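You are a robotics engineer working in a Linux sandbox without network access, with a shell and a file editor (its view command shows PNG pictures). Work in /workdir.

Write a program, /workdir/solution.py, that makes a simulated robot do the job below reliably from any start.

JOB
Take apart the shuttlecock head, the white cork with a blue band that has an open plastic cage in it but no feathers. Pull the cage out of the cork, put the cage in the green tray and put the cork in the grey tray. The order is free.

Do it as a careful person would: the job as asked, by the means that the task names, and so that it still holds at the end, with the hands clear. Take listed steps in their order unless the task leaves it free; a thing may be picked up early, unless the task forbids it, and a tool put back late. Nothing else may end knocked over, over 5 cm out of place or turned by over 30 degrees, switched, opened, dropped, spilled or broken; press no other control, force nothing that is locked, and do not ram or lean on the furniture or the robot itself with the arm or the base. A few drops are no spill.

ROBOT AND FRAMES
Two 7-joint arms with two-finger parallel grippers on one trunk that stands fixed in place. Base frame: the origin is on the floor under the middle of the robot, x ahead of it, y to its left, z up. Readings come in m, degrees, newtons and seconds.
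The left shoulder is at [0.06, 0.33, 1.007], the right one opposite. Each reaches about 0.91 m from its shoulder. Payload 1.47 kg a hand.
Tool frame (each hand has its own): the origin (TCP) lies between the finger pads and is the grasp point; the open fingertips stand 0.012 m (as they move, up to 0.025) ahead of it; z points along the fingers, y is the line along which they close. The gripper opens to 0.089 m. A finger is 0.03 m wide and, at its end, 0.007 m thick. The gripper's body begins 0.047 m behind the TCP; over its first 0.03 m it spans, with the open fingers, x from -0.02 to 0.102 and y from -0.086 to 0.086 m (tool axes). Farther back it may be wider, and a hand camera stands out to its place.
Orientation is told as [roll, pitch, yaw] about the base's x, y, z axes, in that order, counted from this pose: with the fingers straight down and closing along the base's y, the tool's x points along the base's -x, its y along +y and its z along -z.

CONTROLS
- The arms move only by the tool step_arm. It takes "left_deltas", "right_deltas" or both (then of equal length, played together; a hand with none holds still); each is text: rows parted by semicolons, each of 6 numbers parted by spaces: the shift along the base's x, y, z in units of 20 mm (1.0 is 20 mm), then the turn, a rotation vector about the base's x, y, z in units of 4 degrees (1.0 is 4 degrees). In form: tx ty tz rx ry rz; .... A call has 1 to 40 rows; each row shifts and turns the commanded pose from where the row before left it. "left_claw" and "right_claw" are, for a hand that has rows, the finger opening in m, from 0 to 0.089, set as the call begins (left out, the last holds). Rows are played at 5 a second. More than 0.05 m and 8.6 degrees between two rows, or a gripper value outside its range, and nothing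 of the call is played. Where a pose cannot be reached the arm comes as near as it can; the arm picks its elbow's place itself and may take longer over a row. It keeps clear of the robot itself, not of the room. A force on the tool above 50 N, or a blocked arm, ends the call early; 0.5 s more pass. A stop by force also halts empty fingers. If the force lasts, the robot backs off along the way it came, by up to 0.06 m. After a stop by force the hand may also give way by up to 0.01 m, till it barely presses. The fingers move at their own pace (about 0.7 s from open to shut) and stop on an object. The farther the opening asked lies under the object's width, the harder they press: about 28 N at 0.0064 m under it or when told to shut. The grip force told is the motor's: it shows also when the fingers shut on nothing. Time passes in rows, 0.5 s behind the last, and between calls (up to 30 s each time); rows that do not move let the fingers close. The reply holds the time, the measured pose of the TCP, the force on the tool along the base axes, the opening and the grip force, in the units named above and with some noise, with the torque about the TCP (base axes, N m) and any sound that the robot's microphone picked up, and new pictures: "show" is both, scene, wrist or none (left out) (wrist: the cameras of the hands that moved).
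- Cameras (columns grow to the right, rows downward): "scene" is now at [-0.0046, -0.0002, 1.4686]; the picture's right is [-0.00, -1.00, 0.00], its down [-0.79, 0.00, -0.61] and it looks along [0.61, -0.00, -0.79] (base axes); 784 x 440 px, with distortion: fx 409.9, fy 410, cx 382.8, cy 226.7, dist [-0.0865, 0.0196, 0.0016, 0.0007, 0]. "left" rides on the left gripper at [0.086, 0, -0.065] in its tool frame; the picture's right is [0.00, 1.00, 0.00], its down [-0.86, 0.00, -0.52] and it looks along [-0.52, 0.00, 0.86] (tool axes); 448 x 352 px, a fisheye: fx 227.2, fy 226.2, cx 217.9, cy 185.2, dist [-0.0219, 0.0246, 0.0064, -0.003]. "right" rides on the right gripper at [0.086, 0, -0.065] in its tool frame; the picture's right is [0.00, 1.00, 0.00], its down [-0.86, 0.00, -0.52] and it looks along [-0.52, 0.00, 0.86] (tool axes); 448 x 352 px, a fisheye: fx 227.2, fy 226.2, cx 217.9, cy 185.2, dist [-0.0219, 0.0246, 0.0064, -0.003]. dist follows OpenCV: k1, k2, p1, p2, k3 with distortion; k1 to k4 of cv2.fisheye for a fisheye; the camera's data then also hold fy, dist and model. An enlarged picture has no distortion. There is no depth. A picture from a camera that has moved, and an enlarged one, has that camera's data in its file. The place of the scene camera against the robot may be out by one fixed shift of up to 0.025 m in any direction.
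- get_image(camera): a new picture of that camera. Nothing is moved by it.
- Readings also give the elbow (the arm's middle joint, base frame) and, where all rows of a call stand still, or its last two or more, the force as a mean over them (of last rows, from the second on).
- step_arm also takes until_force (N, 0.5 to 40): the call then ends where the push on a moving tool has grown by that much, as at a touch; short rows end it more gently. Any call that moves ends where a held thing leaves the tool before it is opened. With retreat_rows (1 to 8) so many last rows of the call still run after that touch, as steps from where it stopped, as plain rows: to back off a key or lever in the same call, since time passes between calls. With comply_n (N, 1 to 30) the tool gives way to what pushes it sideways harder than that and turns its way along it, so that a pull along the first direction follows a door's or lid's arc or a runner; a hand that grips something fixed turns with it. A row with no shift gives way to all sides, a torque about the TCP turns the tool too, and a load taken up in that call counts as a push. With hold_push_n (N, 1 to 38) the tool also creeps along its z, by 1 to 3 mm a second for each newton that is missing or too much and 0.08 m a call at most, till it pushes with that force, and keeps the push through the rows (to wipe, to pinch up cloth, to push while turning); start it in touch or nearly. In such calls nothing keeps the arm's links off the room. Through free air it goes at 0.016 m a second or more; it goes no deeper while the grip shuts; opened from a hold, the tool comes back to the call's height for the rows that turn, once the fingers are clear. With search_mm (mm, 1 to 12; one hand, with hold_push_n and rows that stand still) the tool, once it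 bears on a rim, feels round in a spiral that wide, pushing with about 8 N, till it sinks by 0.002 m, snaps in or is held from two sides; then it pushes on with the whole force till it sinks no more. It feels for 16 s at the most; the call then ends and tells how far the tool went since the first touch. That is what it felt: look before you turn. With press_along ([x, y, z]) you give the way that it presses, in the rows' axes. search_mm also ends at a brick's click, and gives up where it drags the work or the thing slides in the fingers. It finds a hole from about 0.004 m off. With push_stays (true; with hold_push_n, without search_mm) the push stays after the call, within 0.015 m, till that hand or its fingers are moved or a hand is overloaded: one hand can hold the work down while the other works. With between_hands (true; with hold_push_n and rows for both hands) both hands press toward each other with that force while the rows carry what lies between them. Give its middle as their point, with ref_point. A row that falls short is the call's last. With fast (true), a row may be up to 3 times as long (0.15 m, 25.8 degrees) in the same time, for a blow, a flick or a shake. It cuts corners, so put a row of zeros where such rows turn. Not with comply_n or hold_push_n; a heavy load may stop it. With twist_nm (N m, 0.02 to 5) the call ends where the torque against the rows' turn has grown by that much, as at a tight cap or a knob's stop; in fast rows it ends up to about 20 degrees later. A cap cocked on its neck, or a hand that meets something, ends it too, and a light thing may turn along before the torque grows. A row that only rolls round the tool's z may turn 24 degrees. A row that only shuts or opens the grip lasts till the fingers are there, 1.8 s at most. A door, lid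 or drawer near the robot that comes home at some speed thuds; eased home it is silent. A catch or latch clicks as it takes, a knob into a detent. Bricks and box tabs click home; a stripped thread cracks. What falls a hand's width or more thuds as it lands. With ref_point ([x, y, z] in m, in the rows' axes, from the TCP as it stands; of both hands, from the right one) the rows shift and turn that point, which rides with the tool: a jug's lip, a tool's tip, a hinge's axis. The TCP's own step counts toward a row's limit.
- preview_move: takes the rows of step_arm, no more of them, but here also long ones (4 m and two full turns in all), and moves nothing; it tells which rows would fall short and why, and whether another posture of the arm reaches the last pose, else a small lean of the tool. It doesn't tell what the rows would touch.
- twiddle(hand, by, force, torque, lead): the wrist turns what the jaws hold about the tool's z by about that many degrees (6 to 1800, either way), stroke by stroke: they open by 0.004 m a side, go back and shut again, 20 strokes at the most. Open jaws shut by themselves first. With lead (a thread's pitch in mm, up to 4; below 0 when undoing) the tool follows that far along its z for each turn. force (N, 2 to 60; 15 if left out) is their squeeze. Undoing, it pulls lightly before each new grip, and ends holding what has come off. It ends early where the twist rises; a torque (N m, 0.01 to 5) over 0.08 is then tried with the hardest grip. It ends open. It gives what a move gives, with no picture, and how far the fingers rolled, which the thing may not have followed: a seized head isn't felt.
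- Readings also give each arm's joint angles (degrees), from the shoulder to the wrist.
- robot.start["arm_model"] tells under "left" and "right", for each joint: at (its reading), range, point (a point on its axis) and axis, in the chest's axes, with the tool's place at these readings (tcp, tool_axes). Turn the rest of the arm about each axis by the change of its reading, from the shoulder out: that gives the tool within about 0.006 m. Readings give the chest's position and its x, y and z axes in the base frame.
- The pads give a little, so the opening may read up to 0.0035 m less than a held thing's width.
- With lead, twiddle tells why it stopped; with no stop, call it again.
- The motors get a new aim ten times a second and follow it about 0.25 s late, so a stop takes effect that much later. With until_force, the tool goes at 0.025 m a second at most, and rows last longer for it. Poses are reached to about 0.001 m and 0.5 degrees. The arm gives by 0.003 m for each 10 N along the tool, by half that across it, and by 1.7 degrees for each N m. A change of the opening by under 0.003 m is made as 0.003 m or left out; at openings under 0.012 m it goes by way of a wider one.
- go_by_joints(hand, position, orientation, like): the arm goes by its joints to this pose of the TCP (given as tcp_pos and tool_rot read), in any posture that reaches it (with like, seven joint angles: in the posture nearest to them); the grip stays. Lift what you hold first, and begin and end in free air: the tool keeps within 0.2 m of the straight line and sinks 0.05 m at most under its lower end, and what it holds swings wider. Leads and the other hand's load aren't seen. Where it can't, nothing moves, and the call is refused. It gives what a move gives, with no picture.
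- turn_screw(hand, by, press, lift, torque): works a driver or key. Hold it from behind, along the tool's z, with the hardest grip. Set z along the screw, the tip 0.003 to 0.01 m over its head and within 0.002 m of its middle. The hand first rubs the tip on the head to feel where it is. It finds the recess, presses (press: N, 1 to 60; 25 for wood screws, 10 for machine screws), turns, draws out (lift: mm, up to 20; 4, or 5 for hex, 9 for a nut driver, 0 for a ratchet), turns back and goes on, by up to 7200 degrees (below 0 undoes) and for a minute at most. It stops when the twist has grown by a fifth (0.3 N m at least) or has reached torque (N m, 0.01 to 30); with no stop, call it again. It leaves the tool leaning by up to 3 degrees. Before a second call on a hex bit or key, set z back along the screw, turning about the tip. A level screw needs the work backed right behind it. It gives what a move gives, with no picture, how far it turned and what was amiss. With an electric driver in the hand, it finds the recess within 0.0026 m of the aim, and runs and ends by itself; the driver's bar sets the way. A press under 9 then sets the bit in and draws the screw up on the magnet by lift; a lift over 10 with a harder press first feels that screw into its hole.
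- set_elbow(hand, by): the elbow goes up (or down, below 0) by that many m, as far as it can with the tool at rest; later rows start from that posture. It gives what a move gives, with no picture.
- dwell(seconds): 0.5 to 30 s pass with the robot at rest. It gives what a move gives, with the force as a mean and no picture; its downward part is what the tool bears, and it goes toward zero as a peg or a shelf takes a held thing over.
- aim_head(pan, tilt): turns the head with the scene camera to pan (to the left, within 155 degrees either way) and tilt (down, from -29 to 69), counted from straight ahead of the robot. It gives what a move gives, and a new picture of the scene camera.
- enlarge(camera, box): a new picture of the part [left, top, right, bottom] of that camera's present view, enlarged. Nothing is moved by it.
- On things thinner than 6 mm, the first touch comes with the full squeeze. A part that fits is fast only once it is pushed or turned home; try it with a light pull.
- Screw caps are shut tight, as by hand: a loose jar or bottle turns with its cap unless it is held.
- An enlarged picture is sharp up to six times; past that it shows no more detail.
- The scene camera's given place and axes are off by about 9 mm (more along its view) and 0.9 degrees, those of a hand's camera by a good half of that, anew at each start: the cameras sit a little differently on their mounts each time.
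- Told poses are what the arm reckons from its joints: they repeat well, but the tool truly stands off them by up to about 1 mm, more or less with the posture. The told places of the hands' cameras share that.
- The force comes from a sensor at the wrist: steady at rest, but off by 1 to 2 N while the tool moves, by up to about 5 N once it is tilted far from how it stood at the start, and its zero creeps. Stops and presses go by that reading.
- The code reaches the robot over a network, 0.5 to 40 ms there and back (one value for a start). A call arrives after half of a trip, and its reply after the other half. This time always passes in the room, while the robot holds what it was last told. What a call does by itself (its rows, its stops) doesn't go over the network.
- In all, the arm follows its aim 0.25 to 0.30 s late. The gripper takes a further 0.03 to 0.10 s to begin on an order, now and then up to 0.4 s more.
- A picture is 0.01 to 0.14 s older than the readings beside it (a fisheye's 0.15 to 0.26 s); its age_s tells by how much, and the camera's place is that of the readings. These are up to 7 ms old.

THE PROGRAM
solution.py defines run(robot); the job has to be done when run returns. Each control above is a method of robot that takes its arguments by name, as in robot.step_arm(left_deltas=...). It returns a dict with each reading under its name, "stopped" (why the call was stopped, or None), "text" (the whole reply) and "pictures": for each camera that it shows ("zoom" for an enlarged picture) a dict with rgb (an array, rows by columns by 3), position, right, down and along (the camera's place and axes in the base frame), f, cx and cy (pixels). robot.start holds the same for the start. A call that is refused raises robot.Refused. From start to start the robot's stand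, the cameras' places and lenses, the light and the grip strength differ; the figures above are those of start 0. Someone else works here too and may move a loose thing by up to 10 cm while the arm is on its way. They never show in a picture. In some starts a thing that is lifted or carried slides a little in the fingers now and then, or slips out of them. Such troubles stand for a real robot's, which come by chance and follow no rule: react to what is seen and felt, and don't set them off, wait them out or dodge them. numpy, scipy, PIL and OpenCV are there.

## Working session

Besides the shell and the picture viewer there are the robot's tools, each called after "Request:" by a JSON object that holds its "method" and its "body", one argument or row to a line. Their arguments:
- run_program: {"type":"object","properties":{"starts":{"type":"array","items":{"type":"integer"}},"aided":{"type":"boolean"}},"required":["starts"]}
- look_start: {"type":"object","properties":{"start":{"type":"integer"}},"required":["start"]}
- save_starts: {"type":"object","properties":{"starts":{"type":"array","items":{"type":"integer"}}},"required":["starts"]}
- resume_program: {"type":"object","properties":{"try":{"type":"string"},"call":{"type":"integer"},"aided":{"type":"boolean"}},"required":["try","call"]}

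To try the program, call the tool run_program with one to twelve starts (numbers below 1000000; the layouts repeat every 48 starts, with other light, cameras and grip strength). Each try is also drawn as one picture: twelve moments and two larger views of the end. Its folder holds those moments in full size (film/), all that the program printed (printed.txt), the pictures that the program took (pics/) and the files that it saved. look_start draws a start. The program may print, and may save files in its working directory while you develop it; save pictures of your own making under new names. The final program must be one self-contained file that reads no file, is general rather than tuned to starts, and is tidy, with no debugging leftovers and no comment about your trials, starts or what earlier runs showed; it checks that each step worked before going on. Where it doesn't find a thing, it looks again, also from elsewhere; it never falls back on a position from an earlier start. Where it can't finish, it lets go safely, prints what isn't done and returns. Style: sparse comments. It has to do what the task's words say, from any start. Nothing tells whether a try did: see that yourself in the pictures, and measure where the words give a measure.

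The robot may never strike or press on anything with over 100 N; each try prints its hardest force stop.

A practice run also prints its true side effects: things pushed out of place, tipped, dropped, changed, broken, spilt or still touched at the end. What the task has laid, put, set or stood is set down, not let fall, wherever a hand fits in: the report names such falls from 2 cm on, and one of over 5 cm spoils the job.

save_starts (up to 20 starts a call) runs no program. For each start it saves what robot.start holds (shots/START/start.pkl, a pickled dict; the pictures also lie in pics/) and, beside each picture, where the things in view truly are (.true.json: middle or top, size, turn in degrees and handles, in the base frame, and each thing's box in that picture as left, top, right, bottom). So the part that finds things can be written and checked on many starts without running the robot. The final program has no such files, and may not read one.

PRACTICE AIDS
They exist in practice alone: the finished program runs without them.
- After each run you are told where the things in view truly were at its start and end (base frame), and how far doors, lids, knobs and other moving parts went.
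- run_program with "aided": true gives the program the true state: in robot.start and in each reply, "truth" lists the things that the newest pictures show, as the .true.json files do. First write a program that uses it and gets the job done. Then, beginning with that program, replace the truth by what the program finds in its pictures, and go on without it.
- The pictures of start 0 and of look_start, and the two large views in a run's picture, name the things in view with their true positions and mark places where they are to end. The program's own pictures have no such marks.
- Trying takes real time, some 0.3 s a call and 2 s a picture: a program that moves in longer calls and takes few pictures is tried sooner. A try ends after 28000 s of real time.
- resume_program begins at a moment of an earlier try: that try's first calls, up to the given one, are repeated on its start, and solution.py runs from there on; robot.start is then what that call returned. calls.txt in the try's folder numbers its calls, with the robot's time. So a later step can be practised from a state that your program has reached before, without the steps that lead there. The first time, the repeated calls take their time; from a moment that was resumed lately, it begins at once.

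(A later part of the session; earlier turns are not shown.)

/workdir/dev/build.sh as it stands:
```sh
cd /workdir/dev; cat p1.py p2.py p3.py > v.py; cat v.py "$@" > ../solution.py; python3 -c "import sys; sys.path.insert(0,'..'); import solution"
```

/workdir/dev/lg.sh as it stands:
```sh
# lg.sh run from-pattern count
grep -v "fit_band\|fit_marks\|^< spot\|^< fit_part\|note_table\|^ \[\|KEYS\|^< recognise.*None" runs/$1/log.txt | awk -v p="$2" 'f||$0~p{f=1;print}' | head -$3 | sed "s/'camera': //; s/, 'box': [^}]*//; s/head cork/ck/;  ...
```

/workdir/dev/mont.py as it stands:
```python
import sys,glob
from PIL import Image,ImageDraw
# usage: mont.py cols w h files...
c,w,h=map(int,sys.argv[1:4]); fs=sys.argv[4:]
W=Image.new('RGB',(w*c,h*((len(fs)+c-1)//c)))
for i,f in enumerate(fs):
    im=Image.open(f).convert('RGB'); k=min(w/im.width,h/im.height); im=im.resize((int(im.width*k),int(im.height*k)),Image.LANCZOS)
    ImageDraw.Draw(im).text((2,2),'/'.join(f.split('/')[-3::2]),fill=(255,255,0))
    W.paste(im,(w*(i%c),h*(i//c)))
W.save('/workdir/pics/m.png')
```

```bash
cd /workdir && sed -n 20,45p runs/024_start6852/calls.txt | tr '\n' ';'; ls runs/024_start6852/pics/*zoom.png | xargs -n1 basename | tr '\n' ' '; sh dev/lg.sh 025_start6852 "^< best_grasp" 22 | sed -E 's/ \[-?[0-9]+( -?[0-9]+){6}\]//' | cut -c1-170
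```

```text
20 28.1 s enlarge;21 28.1 s enlarge;22 28.2 s enlarge;23 35.7 s step_arm;24 37.0 s step_arm;25 37.0 s enlarge;26 38.9 s step_arm;27 40.0 s step_arm;28 42.8 s step_arm;29 45.5 s step_arm;30 47.0 s step_arm;31 49.4 s step_arm;32 50.5 s step_arm;33 50.5 s enlarge;34 53.8 s step_arm;35 55.5 s step_arm;36 59.2 s step_arm;37 59.2 s enlarge;38 61.4 s step_arm;39 62.5 s step_arm;40 64.7 s step_arm;41 65.9 s dwell;42 67.2 s step_arm;43 69.3 s step_arm;44 73.0 s step_arm;45 74.6 s step_arm;007_zoom.png 008_zoom.png 009_zoom.png 010_zoom.png 011_zoom.png 012_zoom.png 015_zoom.png 017_zoom.png 020_zoom.png 024_zoom.png 025_zoom.png 026_zoom.png 030_zoom.png 040_zoom.png 045_zoom.png 061_zoom.png 062_zoom.png 063_zoom.png 067_zoom.png 085_zoom.png 086_zoom.png 088_zoom.png 092_zoom.png 109_zoom.png 110_zoom.png 111_zoom.png 115_zoom.png 123_zoom.png 128_zoom.png 135_zoom.png 146_zoom.png 148_zoom.png 149_zoom.png 159_zoom.png < best_grasp . (head [0.8209 0.0124 0.7627] [0.081  0.9844 0.1564]) arr(1065 3) . => (right (-30 -0.0014 0.0260 0.0600 2.7778) 56)
> pick . (head [0.8209 0.0124 0.7627] [0.081  0.9844 0.1564]) right (-30 -0.0014 0.0260 0.0600 2.7778) 56
  #21 s 32.1 ('r' [0.8134 0.0 0.8295] [0.3 55.8 -124.4] [-0.8 -0.4 0.9] 0.0548)
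  #22 s 33.4 ('r' [0.8134 -0.0001 0.8294] [0.3 55.8 -124.4] [-0.7 -0.3 1.0] 0.06)
  #23 pic11 {'right'} [('ck' [0.823 0.011 0.763] 81) ('cg' [0.826 0.037 0.766] 81)]
< recognise . . head [0.8213 0.0169 0.7635] 0.0400 0.0060 => (head [0.823  0.0125 0.7628] [0.1136 0.9811 0.1564])
  #24 s 35.2 ('r' [0.8151 0.0001 0.8242] [0.4 55.8 -126.4] [-0.4 0.1 0.8] 0.06)
  #25 s 36.3 ('r' [0.8162 0.0013 0.824] [-0.1 56.2 -126.8] [-0.2 0.1 0.8] 0.06)
  #26 s 39.0 ('r' [0.8163 0.0012 0.7904] [-0.1 56.2 -126.8] [-0.7 -0.2 0.7] 0.06)
  #27 s 41.8 ('r' [0.8167 0.0015 0.7786] [-0.1 56.2 -126.8] [-0.4 -0.4 0.5] 0.06)
  #28 s 43.3 ('r' [0.8166 0.0015 0.7786] [-0.1 56.2 -126.8] [-0.3 -0.4 0.7] 0.0284)
> present . right
  #29 s 45.4 ('r' [0.8156 0.0015 0.8259] [-0.1 56.2 -126.8] [-0.5 -0.1 0.4] 0.0284)
  #30 s 46.5 ('r' [0.8156 0.0015 0.826] [-0.1 56.2 -126.8] [-0.5 -0.1 0.5] 0.0284)
  #31 pic12 {'right'} [('ck' [0.826 0.012 0.81] 81) ('cg' [0.833 0.037 0.814] 81)]
< fit_held . (head [0.822  0.0125 0.8102] [0.1136 0.9811 0.1564]) => (head [0.8264 0.0136 0.8095] [0.2688 0.952  0.1467])
< measure_load . right => True
  #32 s 49.7 ('r' [0.7116 -0.0263 0.8235] [-0.1 68.8 -112.2] [0.0 0.0 0.7] 0.0284)
> pull_apart . right left
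  #33 s 51.5 ('l' [0.6001 0.4486 0.9573] [0.1 40.3 170.3] [-0.8 0.3 -0.2] 0.07)
  #34 s 55.2 ('l' [0.7201 0.0826 0.8449] [0.2 70.0 90.4] [-0.2 1.1 0.2] 0.07)
  #35 pic13 {'right'} [('ck' [0.72 -0.01 0.811] 70) ('cg' [0.72 0.014 0.82] 70) ('stalk frame' [0.675 0.225 0.774] 180)]
```

```bash
cd /workdir && ls runs/025_start6852/pics/*zoom.png | xargs -n1 basename | sed -n 12,14p; A=$(ls runs/025_start6852/pics/*zoom.png | sed -n 13,14p); python3 dev/mont.py 3 430 430 runs/024_start6852/pics/{040,045,063}_zoom.png $A runs/024_start6852/pics/067_zoom.png
```

```text
027_zoom.png
037_zoom.png
042_zoom.png
```

View /workdir/pics/m.png

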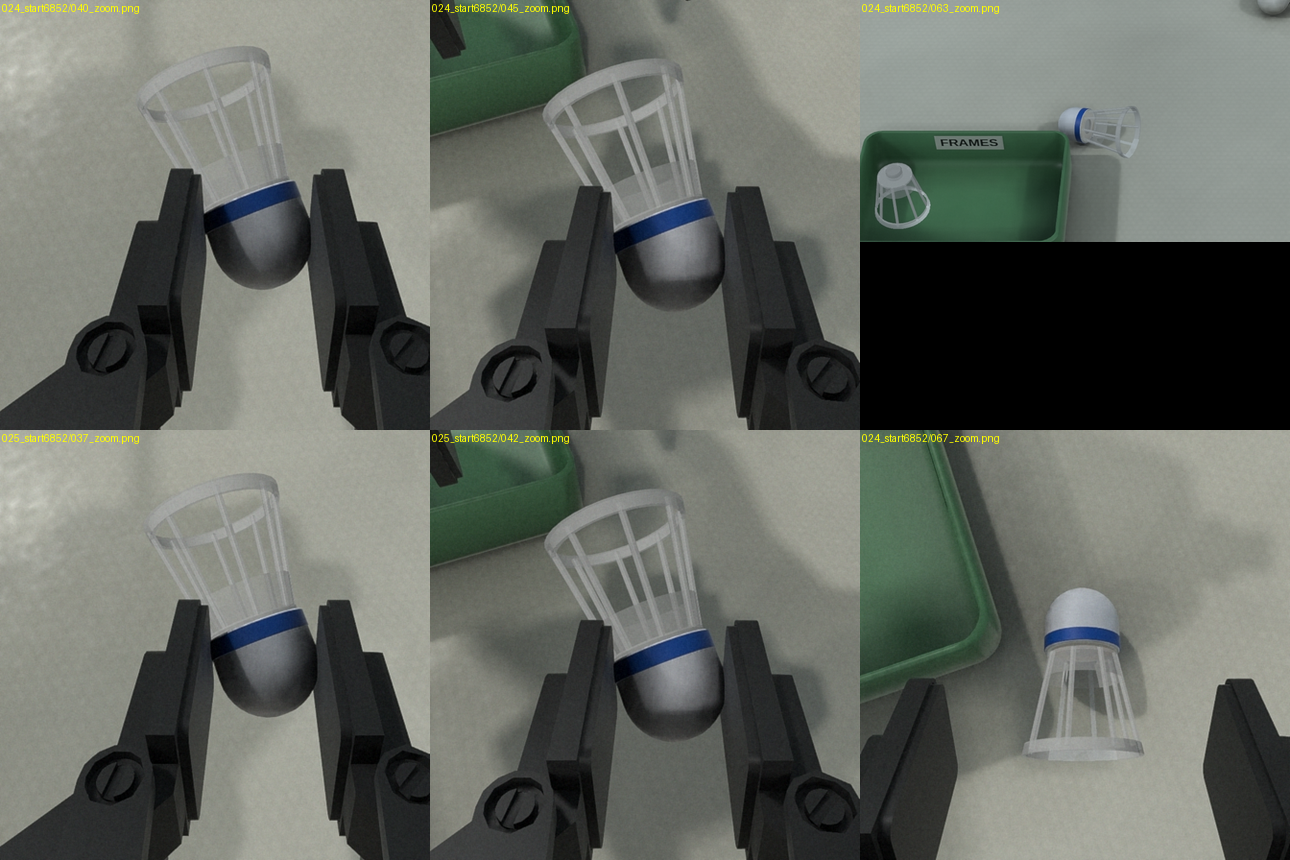

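```bash
cd /workdir && cat > dev/x2.py <<'E'


def run(robot):
    r = robot.start
    print(r['t'], r['right_gripper_width'], r['right_grasp_force'], r['left_tcp_pos'])
    for _ in range(7):
        r = robot.step_arm(right_deltas='0 0 0 0 0 0', show='wrist')
        print(r['t'], r['right_gripper_width'], r['right_grasp_force'], r['right_force'], [(t['centre'], t['tilt']) for t in r.get('truth') or [] if t['name'] == 'head cork'], r.get('heard'), r['stopped'])
E
sh dev/build.sh x2.py
```

```text
(no output)
```

Request:
{"method": "resume_program", "body": {
  "try": "024_start6852",
  "call": 38,
  "aided": true
}}

```text
start 6852: the program ran to its end; ended at 66 s after 7 calls; force stops 0; side effects: none; picture: runs/026_start6852/film.png
truly, at the start (base frame, m): head cork middle [0.823, 0.011, 0.763], turned 84.0 degrees; stalk frame middle [0.826, 0.037, 0.766], turned 84.0 degrees; frames tray middle [0.67, 0.18, 0.767], turned -90.0 degrees; corks tray middle [0.69, -0.2, 0.765], turned -90.0 degrees; blue-banded cork middle [0.672, -0.161, 0.765], turned 70.0 degrees; blue-banded cork middle [0.699, -0.229, 0.765], turned -40.0 degrees; blue-banded cork middle [0.703, -0.196, 0.765], turned -55.0 degrees; blue-banded cork middle [0.707, -0.163, 0.765], turned -70.0 degrees; stalk frame middle [0.675, 0.225, 0.774], turned -90.0 degrees; clear tape roll middle [0.827, -0.152, 0.757], turned -90.0 degrees
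truly, at the end (base frame, m): head cork middle [0.766, 0.056, 0.763], turned -60.0 degrees; stalk frame middle [0.788, 0.071, 0.767], turned -60.0 degrees; frames tray middle [0.67, 0.18, 0.767], turned -90.0 degrees; corks tray middle [0.69, -0.2, 0.765], turned -90.0 degrees; blue-banded cork middle [0.707, -0.163, 0.765], turned -70.0 degrees; blue-banded cork middle [0.672, -0.161, 0.765], turned 70.0 degrees; stalk frame middle [0.675, 0.225, 0.774], turned -90.0 degrees; blue-banded cork middle [0.703, -0.196, 0.765], turned -55.0 degrees; clear tape roll middle [0.827, -0.152, 0.757], turned -90.0 degrees; black-banded cork middle [0.904, -0.049, 0.762], turned -31.0 degrees; bare cork middle [0.894, -0.105, 0.763], turned -90.0 degrees; cork band middle [0.911, -0.054, 0.764], turned -31.0 degrees; blue-banded cork middle [0.699, -0.229, 0.765], turned -40.0 degrees; feather middle [0.717, 0.33, 0.761], turned -140.0 degrees; feather middle [0.71, 0.333, 0.752], turned -170.0 degrees; feather middle [0.712, 0.35, 0.752], turned -172.0 degrees
61.4 0.0284 28.1 [0.72, 0.0641, 0.8378]
62.1 0.0284 28.2 [0.0, -0.2, 0.6] [([0.719, -0.01, 0.811], 69)] None None
62.8 0.0284 27.9 [0.0, -0.1, 0.7] [([0.719, -0.01, 0.811], 69)] None None
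63.6 0.0284 28.2 [0.1, -0.2, 0.6] [([0.719, -0.01, 0.811], 69)] None None
64.3 0.0128 5.3 [0.0, 0.0, 0.5] [([0.73, 0.026, 0.794], 77)] None None
64.6 0.0 22.8 [-0.1, -0.2, 0.7] [([0.766, 0.055, 0.763], 82)] None stopped in row 1 (right hand): the held thing left the tool; the commanded pose is now the measured one
65.4 0.0 22.2 [0.1, -0.1, 0.6] [([0.766, 0.056, 0.763], 82)] None None
66.1 0.0 21.4 [0.1, -0.1, 0.6] [([0.766, 0.056, 0.763], 82)] None None
```

```bash
cd /workdir && sh dev/lg.sh 016_start209 "> present" 8 | cut -c1-110; cat > dev/x2.py <<'E'


def run(robot):
    r = robot.start
    print(r['t'], r['right_gripper_width'])
    for _ in range(6):
        r = robot.dwell(seconds=15)
        print(r['t'], r['right_gripper_width'], r['right_grasp_force'], r['stopped'])
E
sh dev/build.sh x2.py
```

```text
> present . right
  #29 s 49.2 ('r' [0.8171 0.0011 0.8275] [0.1 56.0 -126.6] [0.0 -0.3 0.0] 0.0283 [13 64 15 60 63 21 -93])
  #30 s 50.3 ('r' [0.817 0.0011 0.8273] [0.0 56.0 -126.6] [0.1 -0.1 -0.1] 0.0283 [13 64 15 60 63 21 -93])
  #31 pic12 {'right'} []
< fit_held . (head [0.8242 0.0127 0.8112] [0.1148 0.9809 0.1569]) => (head [0.8282 0.0144 0.81  ] [0.2573 0.95
< measure_load . right => True
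  #32 s 53.8 ('r' [0.7102 -0.0307 0.8244] [0.0 68.2 -112.6] [0.0 0.0 0.2] 0.0283 [-9 52 32 91 85 33 -136])
> pull_apart . right left
```

Request:
{"method": "resume_program", "body": {
  "try": "016_start209",
  "call": 32
}}

```text
start 209: the program ran to its end; ended at 147 s after 6 calls; force stops 0; side effects: head is still touched; picture: runs/027_start209/film.png
truly, at the start (base frame, m): head cork middle [0.823, 0.011, 0.763], turned 84.0 degrees; stalk frame middle [0.826, 0.037, 0.766], turned 84.0 degrees; frames tray middle [0.67, 0.18, 0.767], turned -90.0 degrees; corks tray middle [0.69, -0.2, 0.765], turned -90.0 degrees; stalk frame middle [0.675, 0.225, 0.774], turned -90.0 degrees; blue-banded cork middle [0.672, -0.161, 0.765], turned 70.0 degrees; blue-banded cork middle [0.703, -0.196, 0.765], turned -55.0 degrees; blue-banded cork middle [0.699, -0.229, 0.765], turned -40.0 degrees; blue-banded cork middle [0.707, -0.163, 0.765], turned -70.0 degrees; feather middle [0.691, 0.375, 0.761], turned -122.0 degrees; feather middle [0.71, 0.333, 0.752], turned -170.0 degrees; feather middle [0.717, 0.33, 0.761], turned -140.0 degrees; feather middle [0.697, 0.376, 0.753], turned -168.0 degrees; feather middle [0.719, 0.364, 0.768], turned 175.0 degrees; feather middle [0.694, 0.396, 0.752], turned -174.0 degrees; feather middle [0.727, 0.349, 0.76], turned 165.0 degrees
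truly, at the end (base frame, m): head cork middle [0.719, -0.015, 0.811], turned 90.0 degrees; stalk frame middle [0.719, 0.01, 0.82], turned 90.0 degrees; frames tray middle [0.67, 0.18, 0.767], turned -90.0 degrees; corks tray middle [0.69, -0.2, 0.765], turned -90.0 degrees; blue-banded cork middle [0.707, -0.163, 0.765], turned -70.0 degrees; blue-banded cork middle [0.672, -0.161, 0.765], turned 70.0 degrees; blue-banded cork middle [0.703, -0.196, 0.765], turned -55.0 degrees; clear tape roll middle [0.827, -0.152, 0.757], turned -90.0 degrees; black-banded cork middle [0.904, -0.049, 0.762], turned -31.0 degrees; blue-banded cork middle [0.699, -0.229, 0.765], turned -40.0 degrees; bare cork middle [0.894, -0.105, 0.763], turned -90.0 degrees; cork band middle [0.911, -0.054, 0.764], turned -31.0 degrees; feather middle [0.7, 0.425, 0.752], turned 167.0 degrees; feather middle [0.702, 0.441, 0.752], turned 178.0 degrees; feather middle [0.707, 0.4, 0.762], turned 153.0 degrees; feather middle [0.694, 0.396, 0.752], turned -174.0 degrees
53.8 0.0283
69.4 0.0283 27.6 None
84.9 0.0283 27.5 None
100.4 0.0281 27.7 None
116.0 0.0281 27.3 None
131.5 0.0281 27.2 None
147.0 0.0281 26.9 None
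```

```bash
cd /workdir && sh dev/build.sh && cmp solution.py dev/final_024.py && echo identical && tail -22 solution.py
```

```text
identical
                self.lay_down(hand, hand.pose.azimuth)
            self.park(hand)


def run(robot):
    def attempt(step):
        try:
            step()
        except (Setback, robot.Refused, ValueError, cv2.error) as trouble:
            print("Setback:", trouble)
            return False
        return True

    job = Job(robot)
    for _ in range(20):
        attempt(job.next_step)
        if not job.undone():
            break
    for _ in range(3):
        if attempt(job.clear_hands):
            break
    print("Not done: " + "; ".join(job.undone()) if job.undone() else "Done.")
```

Request:
{"method": "run_program", "body": {
  "starts": [41001,52112,63223,74334,85445,96556,107667,218778,329889,430990,541203,652314]
}}

```text
start 41001: the program ran to its end; ended at 120 s after 66 calls; force stops 0; side effects: none; picture: runs/028_start41001/film.png
truly, at the start (base frame, m): head cork middle [0.773, 0.061, 0.763], turned 84.0 degrees; stalk frame middle [0.776, 0.087, 0.766], turned 84.0 degrees; frames tray middle [0.62, 0.23, 0.767], turned -90.0 degrees; corks tray middle [0.64, -0.15, 0.765], turned -90.0 degrees; stalk frame middle [0.625, 0.275, 0.774], turned -90.0 degrees; feather middle [0.666, 0.38, 0.761], turned -140.0 degrees; feather middle [0.64, 0.425, 0.761], turned -122.0 degrees; feather middle [0.659, 0.383, 0.752], turned -170.0 degrees; feather middle [0.676, 0.381, 0.762], turned -145.0 degrees; feather middle [0.669, 0.414, 0.768], turned 175.0 degrees; feather middle [0.662, 0.4, 0.752], turned -172.0 degrees; feather middle [0.647, 0.427, 0.753], turned -168.0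 degrees; feather middle [0.673, 0.405, 0.762], turned 126.0 degrees; feather middle [0.677, 0.399, 0.76], turned 165.0 degrees; feather middle [0.669, 0.432, 0.767], turned 157.0 degrees; feather middle [0.693, 0.415, 0.769], turned -175.0 degrees
truly, at the end (base frame, m): head cork middle [0.615, -0.175, 0.766], turned 0.0 degrees; stalk frame middle [0.609, 0.196, 0.769], turned -74.0 degrees; frames tray middle [0.62, 0.23, 0.767], turned -90.0 degrees; corks tray middle [0.64, -0.15, 0.765], turned -90.0 degrees; feather middle [0.669, 0.432, 0.767], turned 157.0 degrees; feather middle [0.669, 0.414, 0.768], turned 175.0 degrees; feather middle [0.656, 0.45, 0.762], turned 153.0 degrees; feather middle [0.64, 0.425, 0.761], turned -122.0 degrees; feather middle [0.684, 0.443, 0.764], turned -154.0 degrees; feather middle [0.644, 0.446, 0.752], turned -174.0 degrees; feather middle [0.647, 0.427, 0.753], turned -168.0 degrees; feather middle [0.675, 0.454, 0.761], turned 178.0 degrees; feather middle [0.673, 0.405, 0.762], turned 126.0 degrees; feather middle [0.693, 0.415, 0.769], turned -175.0 degrees; feather middle [0.65, 0.475, 0.752], turned 167.0 degrees; feather middle [0.695, 0.418, 0.764], turned 152.0 degrees
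Done.

start 52112: the program ran to its end; ended at 133 s after 72 calls; force stops 0; side effects: none; picture: runs/028_start52112/film.png
truly, at the start (base frame, m): head cork middle [0.823, 0.011, 0.763], turned 84.0 degrees; stalk frame middle [0.826, 0.037, 0.766], turned 84.0 degrees; frames tray middle [0.67, 0.18, 0.767], turned -90.0 degrees; corks tray middle [0.69, -0.2, 0.765], turned -90.0 degrees; stalk frame middle [0.675, 0.225, 0.774], turned -90.0 degrees; blue-banded cork middle [0.672, -0.161, 0.765], turned 70.0 degrees; blue-banded cork middle [0.703, -0.196, 0.765], turned -55.0 degrees; blue-banded cork middle [0.707, -0.163, 0.765], turned -70.0 degrees; blue-banded cork middle [0.699, -0.229, 0.765], turned -40.0 degrees; feather middle [0.717, 0.33, 0.761], turned -140.0 degrees; feather middle [0.71, 0.333, 0.752], turned -170.0 degrees; feather middle [0.691, 0.375, 0.761], turned -122.0 degrees; feather middle [0.712, 0.35, 0.752], turned -172.0 degrees; feather middle [0.719, 0.364, 0.768], turned 175.0 degrees; feather middle [0.727, 0.349, 0.76], turned 165.0 degrees; feather middle [0.694, 0.396, 0.752], turned -174.0 degrees
truly, at the end (base frame, m): head cork middle [0.665, -0.208, 0.766], turned 6.0 degrees; stalk frame middle [0.661, 0.142, 0.769], turned -172.0 degrees; frames tray middle [0.67, 0.18, 0.767], turned -90.0 degrees; corks tray middle [0.69, -0.2, 0.765], turned -90.0 degrees; feather middle [0.702, 0.441, 0.752], turned 178.0 degrees; feather middle [0.7, 0.425, 0.752], turned 167.0 degrees; feather middle [0.707, 0.4, 0.762], turned 153.0 degrees; feather middle [0.694, 0.396, 0.752], turned -174.0 degrees; feather middle [0.719, 0.382, 0.767], turned 157.0 degrees; feather middle [0.691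, 0.375, 0.761], turned -122.0 degrees; feather middle [0.719, 0.364, 0.768], turned 175.0 degrees; feather middle [0.727, 0.349, 0.76], turned 165.0 degrees; feather middle [0.71, 0.333, 0.752], turned -170.0 degrees; feather middle [0.717, 0.33, 0.761], turned -140.0 degrees; feather middle [0.792, 0.428, 0.752], turned 60.0 degrees; feather middle [0.773, 0.353, 0.752], turned 14.0 degrees
Done.

start 63223: the program ran to its end; ended at 130 s after 70 calls; force stops 0; side effects: none; picture: runs/028_start63223/film.png
truly, at the start (base frame, m): head cork middle [0.823, 0.011, 0.763], turned 84.0 degrees; stalk frame middle [0.826, 0.037, 0.766], turned 84.0 degrees; frames tray middle [0.67, 0.18, 0.767], turned -90.0 degrees; corks tray middle [0.69, -0.2, 0.765], turned -90.0 degrees; blue-banded cork middle [0.672, -0.161, 0.765], turned 70.0 degrees; stalk frame middle [0.675, 0.225, 0.774], turned -90.0 degrees; blue-banded cork middle [0.703, -0.196, 0.765], turned -55.0 degrees; blue-banded cork middle [0.707, -0.163, 0.765], turned -70.0 degrees; blue-banded cork middle [0.699, -0.229, 0.765], turned -40.0 degrees; feather middle [0.717, 0.33, 0.761], turned -140.0 degrees; feather middle [0.71, 0.333, 0.752], turned -170.0 degrees; feather middle [0.691, 0.375, 0.761], turned -122.0 degrees
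truly, at the end (base frame, m): head cork middle [0.665, -0.207, 0.767], turned 2.0 degrees; stalk frame middle [0.675, 0.162, 0.774], turned -127.0 degrees; frames tray middle [0.67, 0.18, 0.767], turned -90.0 degrees; corks tray middle [0.69, -0.2, 0.765], turned -90.0 degrees; feather middle [0.702, 0.441, 0.752], turned 178.0 degrees; feather middle [0.7, 0.425, 0.752], turned 167.0 degrees; feather middle [0.707, 0.4, 0.762], turned 153.0 degrees; feather middle [0.694, 0.396, 0.752], turned -174.0 degrees; feather middle [0.719, 0.382, 0.767], turned 157.0 degrees; feather middle [0.691, 0.375, 0.761], turned -122.0 degrees; feather middle [0.725, 0.404, 0.761], turned 178.0 degrees; feather middle [0.719, 0.364, 0.768], turned 175.0 degrees; feather middle [0.712, 0.35, 0.752], turned -172.0 degrees; feather middle [0.727, 0.349, 0.76], turned 165.0 degrees; feather middle [0.758, 0.441, 0.753], turned 142.0 degrees; feather middle [0.71, 0.333, 0.752], turned -170.0 degrees
Done.

start 74334: the program ran to its end; ended at 129 s after 72 calls; force stops 0; side effects: none; picture: runs/028_start74334/film.png
truly, at the start (base frame, m): head cork middle [0.773, -0.039, 0.763], turned 84.0 degrees; stalk frame middle [0.776, -0.013, 0.766], turned 84.0 degrees; frames tray middle [0.62, 0.13, 0.767], turned -90.0 degrees; corks tray middle [0.64, -0.25, 0.765], turned -90.0 degrees; stalk frame middle [0.625, 0.175, 0.774], turned -90.0 degrees; blue-banded cork middle [0.622, -0.211, 0.765], turned 70.0 degrees; blue-banded cork middle [0.649, -0.279, 0.765], turned -40.0 degrees; blue-banded cork middle [0.653, -0.246, 0.765], turned -55.0 degrees; blue-banded cork middle [0.657, -0.213, 0.765], turned -70.0 degrees; feather middle [0.667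, 0.28, 0.761], turned -140.0 degrees; feather middle [0.641, 0.325, 0.761], turned -122.0 degrees; feather middle [0.66, 0.283, 0.752], turned -170.0 degrees; feather middle [0.677, 0.281, 0.762], turned -145.0 degrees; feather middle [0.662, 0.3, 0.752], turned -172.0 degrees; feather middle [0.653, 0.316, 0.753], turned -170.0 degrees; feather middle [0.647, 0.326, 0.753], turned -168.0 degrees
truly, at the end (base frame, m): head cork middle [0.615, -0.274, 0.767], turned 1.0 degrees; stalk frame middle [0.617, 0.094, 0.769], turned -175.0 degrees; frames tray middle [0.62, 0.13, 0.767], turned -90.0 degrees; corks tray middle [0.64, -0.25, 0.765], turned -90.0 degrees; feather middle [0.652, 0.391, 0.752], turned 178.0 degrees; feather middle [0.65, 0.375, 0.752], turned 167.0 degrees; feather middle [0.657, 0.35, 0.762], turned 153.0 degrees; feather middle [0.669, 0.332, 0.767], turned 157.0 degrees; feather middle [0.644, 0.346, 0.752], turned -174.0 degrees; feather middle [0.669, 0.314, 0.768], turned 175.0 degrees; feather middle [0.647, 0.326, 0.753], turned -168.0 degrees; feather middle [0.641, 0.325, 0.761], turned -122.0 degrees; feather middle [0.693, 0.315, 0.769], turned -175.0 degrees; feather middle [0.677, 0.299, 0.76], turned 165.0 degrees; feather middle [0.662, 0.3, 0.752], turned -172.0 degrees; feather middle [0.742, 0.378, 0.752], turned 60.0 degrees
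Done.

start 85445: the program ran to its end; ended at 127 s after 71 calls; force stops 0; side effects: none; picture: runs/028_start85445/film.png
truly, at the start (base frame, m): head cork middle [0.773, -0.039, 0.763], turned 84.0 degrees; stalk frame middle [0.776, -0.013, 0.766], turned 84.0 degrees; frames tray middle [0.62, 0.13, 0.767], turned -90.0 degrees; corks tray middle [0.64, -0.25, 0.765], turned -90.0 degrees; stalk frame middle [0.625, 0.175, 0.774], turned -90.0 degrees; feather middle [0.641, 0.325, 0.761], turned -122.0 degrees; feather middle [0.667, 0.28, 0.761], turned -140.0 degrees; feather middle [0.66, 0.283, 0.752], turned -170.0 degrees; feather middle [0.669, 0.314, 0.768], turned 175.0 degrees; feather middle [0.677, 0.281, 0.762], turned -145.0 degrees; feather middle [0.647, 0.326, 0.753], turned -168.0 degrees; feather middle [0.662, 0.3, 0.752], turned -172.0 degrees; feather middle [0.673, 0.305, 0.762], turned 126.0 degrees; feather middle [0.669, 0.332, 0.767], turned 157.0 degrees; feather middle [0.644, 0.346, 0.752], turned -174.0 degrees; feather middle [0.677, 0.299, 0.76], turned 165.0 degrees
truly, at the end (base frame, m): head cork middle [0.616, -0.272, 0.766], turned 3.0 degrees; stalk frame middle [0.607, 0.094, 0.769], turned -79.0 degrees; frames tray middle [0.62, 0.13, 0.767], turned -90.0 degrees; corks tray middle [0.64, -0.25, 0.765], turned -90.0 degrees; feather middle [0.652, 0.391, 0.752], turned 178.0 degrees; feather middle [0.65, 0.375, 0.752], turned 167.0 degrees; feather middle [0.678, 0.373, 0.759], turned 120.0 degrees; feather middle [0.657, 0.35, 0.762], turned 153.0 degrees; feather middle [0.683, 0.376, 0.755], turned 176.0 degrees; feather middle [0.683, 0.36, 0.757], turned 142.0 degrees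; feather middle [0.675, 0.354, 0.761], turned 178.0 degrees; feather middle [0.669, 0.332, 0.767], turned 157.0 degrees; feather middle [0.644, 0.346, 0.752], turned -174.0 degrees; feather middle [0.708, 0.391, 0.753], turned 142.0 degrees; feather middle [0.704, 0.379, 0.754], turned 136.0 degrees; feather middle [0.669, 0.314, 0.768], turned 175.0 degrees
Done.

start 96556: the program ran to its end; ended at 130 s after 72 calls; force stops 0; side effects: none; picture: runs/028_start96556/film.png
truly, at the start (base frame, m): head cork middle [0.773, 0.011, 0.763], turned 84.0 degrees; stalk frame middle [0.776, 0.037, 0.766], turned 84.0 degrees; frames tray middle [0.62, 0.18, 0.767], turned -90.0 degrees; corks tray middle [0.64, -0.2, 0.765], turned -90.0 degrees; stalk frame middle [0.625, 0.225, 0.774], turned -90.0 degrees; blue-banded cork middle [0.622, -0.161, 0.765], turned 70.0 degrees; feather middle [0.667, 0.33, 0.761], turned -140.0 degrees; blue-banded cork middle [0.649, -0.229, 0.765], turned -40.0 degrees; blue-banded cork middle [0.653, -0.196, 0.765], turned -55.0 degrees; feather middle [0.66, 0.333, 0.752], turned -170.0 degrees; blue-banded cork middle [0.657, -0.163, 0.765], turned -70.0 degrees; feather middle [0.641, 0.375, 0.761], turned -122.0 degrees; feather middle [0.677, 0.331, 0.762], turned -145.0 degrees; feather middle [0.662, 0.35, 0.752], turned -172.0 degrees; feather middle [0.669, 0.364, 0.768], turned 175.0 degrees; feather middle [0.647, 0.376, 0.753], turned -168.0 degrees
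truly, at the end (base frame, m): head cork middle [0.615, -0.224, 0.766], turned 2.0 degrees; stalk frame middle [0.607, 0.144, 0.769], turned -111.0 degrees; frames tray middle [0.62, 0.18, 0.767], turned -90.0 degrees; corks tray middle [0.64, -0.2, 0.765], turned -90.0 degrees; feather middle [0.657, 0.4, 0.762], turned 153.0 degrees; feather middle [0.652, 0.441, 0.752], turned 178.0 degrees; feather middle [0.65, 0.425, 0.752], turned 167.0 degrees; feather middle [0.669, 0.382, 0.767], turned 157.0 degrees; feather middle [0.678, 0.423, 0.759], turned 120.0 degrees; feather middle [0.679, 0.433, 0.758], turned 122.0 degrees; feather middle [0.675, 0.404, 0.761], turned 178.0 degrees; feather middle [0.644, 0.396, 0.752], turned -174.0 degrees; feather middle [0.683, 0.426, 0.755], turned 176.0 degrees; feather middle [0.683, 0.41, 0.757], turned 142.0 degrees; feather middle [0.669, 0.364, 0.768], turned 175.0 degrees; feather middle [0.641, 0.375, 0.761], turned -122.0 degrees
Done.

start 107667: the program ran to its end; ended at 125 s after 68 calls; force stops 0; side effects: none; picture: runs/028_start107667/film.png
truly, at the start (base frame, m): head cork middle [0.773, 0.011, 0.763], turned 84.0 degrees; stalk frame middle [0.776, 0.037, 0.766], turned 84.0 degrees; frames tray middle [0.62, 0.18, 0.767], turned -90.0 degrees; corks tray middle [0.64, -0.2, 0.765], turned -90.0 degrees; stalk frame middle [0.625, 0.225, 0.774], turned -90.0 degrees; blue-banded cork middle [0.622, -0.161, 0.765], turned 70.0 degrees; blue-banded cork middle [0.657, -0.163, 0.765], turned -70.0 degrees; blue-banded cork middle [0.653, -0.196, 0.765], turned -55.0 degrees; blue-banded cork middle [0.649, -0.229, 0.765], turned -40.0 degrees; feather middle [0.667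, 0.33, 0.761], turned -140.0 degrees; feather middle [0.66, 0.333, 0.752], turned -170.0 degrees; feather middle [0.641, 0.375, 0.761], turned -122.0 degrees; feather middle [0.677, 0.331, 0.762], turned -145.0 degrees; feather middle [0.662, 0.35, 0.752], turned -172.0 degrees; feather middle [0.647, 0.376, 0.753], turned -168.0 degrees; feather middle [0.669, 0.364, 0.768], turned 175.0 degrees
truly, at the end (base frame, m): head cork middle [0.615, -0.225, 0.767], turned 3.0 degrees; stalk frame middle [0.61, 0.145, 0.769], turned -102.0 degrees; frames tray middle [0.62, 0.18, 0.767], turned -90.0 degrees; corks tray middle [0.64, -0.2, 0.765], turned -90.0 degrees; feather middle [0.657, 0.4, 0.762], turned 153.0 degrees; feather middle [0.652, 0.441, 0.752], turned 178.0 degrees; feather middle [0.65, 0.425, 0.752], turned 167.0 degrees; feather middle [0.669, 0.382, 0.767], turned 157.0 degrees; feather middle [0.678, 0.423, 0.759], turned 120.0 degrees; feather middle [0.675, 0.404, 0.761], turned 178.0 degrees; feather middle [0.644, 0.396, 0.752], turned -174.0 degrees; feather middle [0.683, 0.426, 0.755], turned 176.0 degrees; feather middle [0.684, 0.393, 0.764], turned -154.0 degrees; feather middle [0.683, 0.41, 0.757], turned 142.0 degrees; feather middle [0.669, 0.364, 0.768], turned 175.0 degrees; feather middle [0.641, 0.375, 0.761], turned -122.0 degrees
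Done.

start 218778: the program ran to its end; ended at 126 s after 71 calls; force stops 0; side effects: none; picture: runs/028_start218778/film.png
truly, at the start (base frame, m): head cork middle [0.773, 0.061, 0.763], turned 84.0 degrees; stalk frame middle [0.776, 0.087, 0.766], turned 84.0 degrees; frames tray middle [0.62, 0.23, 0.767], turned -90.0 degrees; corks tray middle [0.64, -0.15, 0.765], turned -90.0 degrees; blue-banded cork middle [0.622, -0.111, 0.765], turned 70.0 degrees; blue-banded cork middle [0.653, -0.146, 0.765], turned -55.0 degrees; blue-banded cork middle [0.649, -0.179, 0.765], turned -40.0 degrees; blue-banded cork middle [0.657, -0.113, 0.765], turned -70.0 degrees; stalk frame middle [0.625, 0.275, 0.774], turned -90.0 degrees; clear tape roll middle [0.777, -0.102, 0.757], turned -90.0 degrees; feather middle [0.667, 0.38, 0.761], turned -140.0 degrees; feather middle [0.66, 0.383, 0.752], turned -170.0 degrees; feather middle [0.641, 0.425, 0.761], turned -122.0 degrees; feather middle [0.677, 0.381, 0.762], turned -145.0 degrees; feather middle [0.662, 0.4, 0.752], turned -172.0 degrees; feather middle [0.669, 0.414, 0.768], turned 175.0 degrees
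truly, at the end (base frame, m): head cork middle [0.615, -0.175, 0.766], turned 1.0 degrees; stalk frame middle [0.615, 0.191, 0.769], turned -170.0 degrees; frames tray middle [0.62, 0.23, 0.767], turned -90.0 degrees; corks tray middle [0.64, -0.15, 0.765], turned -90.0 degrees; feather middle [0.669, 0.432, 0.767], turned 157.0 degrees; feather middle [0.657, 0.45, 0.762], turned 153.0 degrees; feather middle [0.669, 0.414, 0.768], turned 175.0 degrees; feather middle [0.641, 0.425, 0.761], turned -122.0 degrees; feather middle [0.644, 0.446, 0.752], turned -174.0 degrees; feather middle [0.693, 0.415, 0.769], turned -175.0 degrees; feather middle [0.65, 0.475, 0.752], turned 167.0 degrees; feather middle [0.652, 0.491, 0.752], turned 178.0 degrees; feather middle [0.683, 0.476, 0.755], turned 176.0 degrees; feather middle [0.677, 0.399, 0.76], turned 165.0 degrees; feather middle [0.662, 0.4, 0.752], turned -172.0 degrees; feather middle [0.698, 0.412, 0.76], turned -170.0 degrees
Done.

start 329889: the program ran to its end; ended at 123 s after 66 calls; force stops 0; side effects: none; picture: runs/028_start329889/film.png
truly, at the start (base frame, m): head cork middle [0.773, 0.011, 0.763], turned 84.0 degrees; stalk frame middle [0.776, 0.037, 0.766], turned 84.0 degrees; frames tray middle [0.62, 0.18, 0.767], turned -90.0 degrees; corks tray middle [0.64, -0.2, 0.765], turned -90.0 degrees; stalk frame middle [0.625, 0.225, 0.774], turned -90.0 degrees; feather middle [0.666, 0.33, 0.761], turned -140.0 degrees; feather middle [0.659, 0.333, 0.752], turned -170.0 degrees; feather middle [0.64, 0.375, 0.761], turned -122.0 degrees; feather middle [0.662, 0.35, 0.752], turned -172.0 degrees; blue-banded cork middle [0.622, -0.161, 0.765], turned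 70.0 degrees; feather middle [0.669, 0.364, 0.768], turned 175.0 degrees; feather middle [0.647, 0.377, 0.753], turned -168.0 degrees; feather middle [0.677, 0.349, 0.76], turned 165.0 degrees; feather middle [0.7, 0.338, 0.759], turned 173.0 degrees; feather middle [0.669, 0.382, 0.767], turned 157.0 degrees; feather middle [0.644, 0.396, 0.752], turned -174.0 degrees
truly, at the end (base frame, m): head cork middle [0.615, -0.209, 0.766], turned -2.0 degrees; stalk frame middle [0.613, 0.14, 0.769], turned -152.0 degrees; frames tray middle [0.62, 0.18, 0.767], turned -90.0 degrees; corks tray middle [0.64, -0.2, 0.765], turned -90.0 degrees; feather middle [0.656, 0.4, 0.762], turned 153.0 degrees; feather middle [0.652, 0.441, 0.752], turned 178.0 degrees; feather middle [0.65, 0.425, 0.752], turned 167.0 degrees; feather middle [0.669, 0.382, 0.767], turned 157.0 degrees; feather middle [0.678, 0.424, 0.759], turned 120.0 degrees; feather middle [0.675, 0.404, 0.761], turned 178.0 degrees; feather middle [0.644, 0.396, 0.752], turned -174.0 degrees; feather middle [0.683, 0.426, 0.755], turned 176.0 degrees; feather middle [0.669, 0.364, 0.768], turned 175.0 degrees; feather middle [0.64, 0.375, 0.761], turned -122.0 degrees; feather middle [0.647, 0.377, 0.753], turned -168.0 degrees; feather middle [0.693, 0.365, 0.769], turned -175.0 degrees
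Done.

start 430990: the program ran to its end; ended at 125 s after 68 calls; force stops 0; side effects: none; picture: runs/028_start430990/film.png
truly, at the start (base frame, m): head cork middle [0.773, 0.061, 0.763], turned 84.0 degrees; stalk frame middle [0.776, 0.087, 0.766], turned 84.0 degrees; frames tray middle [0.62, 0.23, 0.767], turned -90.0 degrees; corks tray middle [0.64, -0.15, 0.765], turned -90.0 degrees; blue-banded cork middle [0.622, -0.111, 0.765], turned 70.0 degrees; blue-banded cork middle [0.653, -0.146, 0.765], turned -55.0 degrees; blue-banded cork middle [0.657, -0.113, 0.765], turned -70.0 degrees; blue-banded cork middle [0.649, -0.179, 0.765], turned -40.0 degrees; stalk frame middle [0.625, 0.275, 0.774], turned -90.0 degrees; clear tape roll middle [0.777, -0.102, 0.757], turned -90.0 degrees; feather middle [0.667, 0.38, 0.761], turned -140.0 degrees; feather middle [0.66, 0.383, 0.752], turned -170.0 degrees; feather middle [0.641, 0.425, 0.761], turned -122.0 degrees; feather middle [0.677, 0.381, 0.762], turned -145.0 degrees; feather middle [0.662, 0.4, 0.752], turned -172.0 degrees; feather middle [0.653, 0.416, 0.753], turned -170.0 degrees
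truly, at the end (base frame, m): head cork middle [0.615, -0.174, 0.766], turned 0.0 degrees; stalk frame middle [0.607, 0.195, 0.769], turned -81.0 degrees; frames tray middle [0.62, 0.23, 0.767], turned -90.0 degrees; corks tray middle [0.64, -0.15, 0.765], turned -90.0 degrees; feather middle [0.669, 0.432, 0.767], turned 157.0 degrees; feather middle [0.669, 0.414, 0.768], turned 175.0 degrees; feather middle [0.657, 0.45, 0.762], turned 153.0 degrees; feather middle [0.641, 0.425, 0.761], turned -122.0 degrees; feather middle [0.644, 0.446, 0.752], turned -174.0 degrees; feather middle [0.65, 0.475, 0.752], turned 167.0 degrees; feather middle [0.652, 0.491, 0.752], turned 178.0 degrees; feather middle [0.677, 0.399, 0.76], turned 165.0 degrees; feather middle [0.667, 0.38, 0.761], turned -140.0 degrees; feather middle [0.66, 0.383, 0.752], turned -170.0 degrees; stalk frame middle [0.625, 0.275, 0.774], turned -90.0 degrees; feather middle [0.742, 0.478, 0.752], turned 60.0 degrees
Done.

start 541203: the program ran to its end; ended at 126 s after 71 calls; force stops 0; side effects: none; picture: runs/028_start541203/film.png
truly, at the start (base frame, m): head cork middle [0.773, 0.011, 0.763], turned 84.0 degrees; stalk frame middle [0.776, 0.037, 0.766], turned 84.0 degrees; frames tray middle [0.62, 0.18, 0.767], turned -90.0 degrees; corks tray middle [0.64, -0.2, 0.765], turned -90.0 degrees; blue-banded cork middle [0.622, -0.161, 0.765], turned 70.0 degrees; blue-banded cork middle [0.657, -0.163, 0.765], turned -70.0 degrees; blue-banded cork middle [0.653, -0.196, 0.765], turned -55.0 degrees; blue-banded cork middle [0.649, -0.229, 0.765], turned -40.0 degrees; stalk frame middle [0.625, 0.225, 0.774], turned -90.0 degrees; feather middle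 [0.641, 0.375, 0.761], turned -122.0 degrees; feather middle [0.667, 0.33, 0.761], turned -140.0 degrees; feather middle [0.66, 0.333, 0.752], turned -170.0 degrees; feather middle [0.677, 0.331, 0.762], turned -145.0 degrees; feather middle [0.662, 0.35, 0.752], turned -172.0 degrees; feather middle [0.669, 0.364, 0.768], turned 175.0 degrees; feather middle [0.647, 0.376, 0.753], turned -168.0 degrees
truly, at the end (base frame, m): head cork middle [0.616, -0.223, 0.766], turned 1.0 degrees; stalk frame middle [0.607, 0.145, 0.769], turned -61.0 degrees; frames tray middle [0.62, 0.18, 0.767], turned -90.0 degrees; corks tray middle [0.64, -0.2, 0.765], turned -90.0 degrees; feather middle [0.657, 0.4, 0.762], turned 153.0 degrees; feather middle [0.652, 0.441, 0.752], turned 178.0 degrees; feather middle [0.65, 0.425, 0.752], turned 167.0 degrees; feather middle [0.669, 0.382, 0.767], turned 157.0 degrees; feather middle [0.644, 0.396, 0.752], turned -174.0 degrees; feather middle [0.669, 0.364, 0.768], turned 175.0 degrees; feather middle [0.641, 0.375, 0.761], turned -122.0 degrees; feather middle [0.693, 0.365, 0.769], turned -175.0 degrees; feather middle [0.677, 0.349, 0.76], turned 165.0 degrees; feather middle [0.662, 0.35, 0.752], turned -172.0 degrees; feather middle [0.66, 0.333, 0.752], turned -170.0 degrees; feather middle [0.667, 0.33, 0.761], turned -140.0 degrees
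Done.

start 652314: the program ran to its end; ended at 127 s after 72 calls; force stops 0; side effects: none; picture: runs/028_start652314/film.png
truly, at the start (base frame, m): head cork middle [0.773, 0.061, 0.763], turned 84.0 degrees; stalk frame middle [0.776, 0.087, 0.766], turned 84.0 degrees; frames tray middle [0.62, 0.23, 0.767], turned -90.0 degrees; corks tray middle [0.64, -0.15, 0.765], turned -90.0 degrees; blue-banded cork middle [0.622, -0.111, 0.765], turned 70.0 degrees; blue-banded cork middle [0.649, -0.179, 0.765], turned -40.0 degrees; blue-banded cork middle [0.653, -0.146, 0.765], turned -55.0 degrees; blue-banded cork middle [0.657, -0.113, 0.765], turned -70.0 degrees; stalk frame middle [0.625, 0.275, 0.774], turned -90.0 degrees; feather middle [0.667, 0.38, 0.761], turned -140.0 degrees; feather middle [0.66, 0.383, 0.752], turned -170.0 degrees; feather middle [0.677, 0.381, 0.762], turned -145.0 degrees; feather middle [0.641, 0.425, 0.761], turned -122.0 degrees; feather middle [0.662, 0.4, 0.752], turned -172.0 degrees; feather middle [0.653, 0.416, 0.753], turned -170.0 degrees; feather middle [0.669, 0.414, 0.768], turned 175.0 degrees
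truly, at the end (base frame, m): head cork middle [0.615, -0.175, 0.766], turned 0.0 degrees; stalk frame middle [0.606, 0.192, 0.769], turned -110.0 degrees; frames tray middle [0.62, 0.23, 0.767], turned -90.0 degrees; corks tray middle [0.64, -0.15, 0.765], turned -90.0 degrees; feather middle [0.669, 0.432, 0.767], turned 157.0 degrees; feather middle [0.657, 0.45, 0.762], turned 153.0 degrees; feather middle [0.669, 0.414, 0.768], turned 175.0 degrees; feather middle [0.641, 0.425, 0.761], turned -122.0 degrees; feather middle [0.644, 0.446, 0.752], turned -174.0 degrees; feather middle [0.647, 0.426, 0.753], turned -168.0 degrees; feather middle [0.675, 0.454, 0.761], turned 178.0 degrees; feather middle [0.673, 0.405, 0.762], turned 126.0 degrees; feather middle [0.693, 0.415, 0.769], turned -175.0 degrees; feather middle [0.65, 0.475, 0.752], turned 167.0 degrees; feather middle [0.652, 0.491, 0.752], turned 178.0 degrees; feather middle [0.678, 0.473, 0.759], turned 120.0 degrees
Done.
```

```bash
cd /workdir && cmp solution.py dev/final_024.py && echo same && python -m py_compile solution.py && echo compiles && wc -l solution.py && grep -n "open(\|truth\|imwrite\|pickle" solution.py | head
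```

```text
same
compiles
1307 solution.py
```

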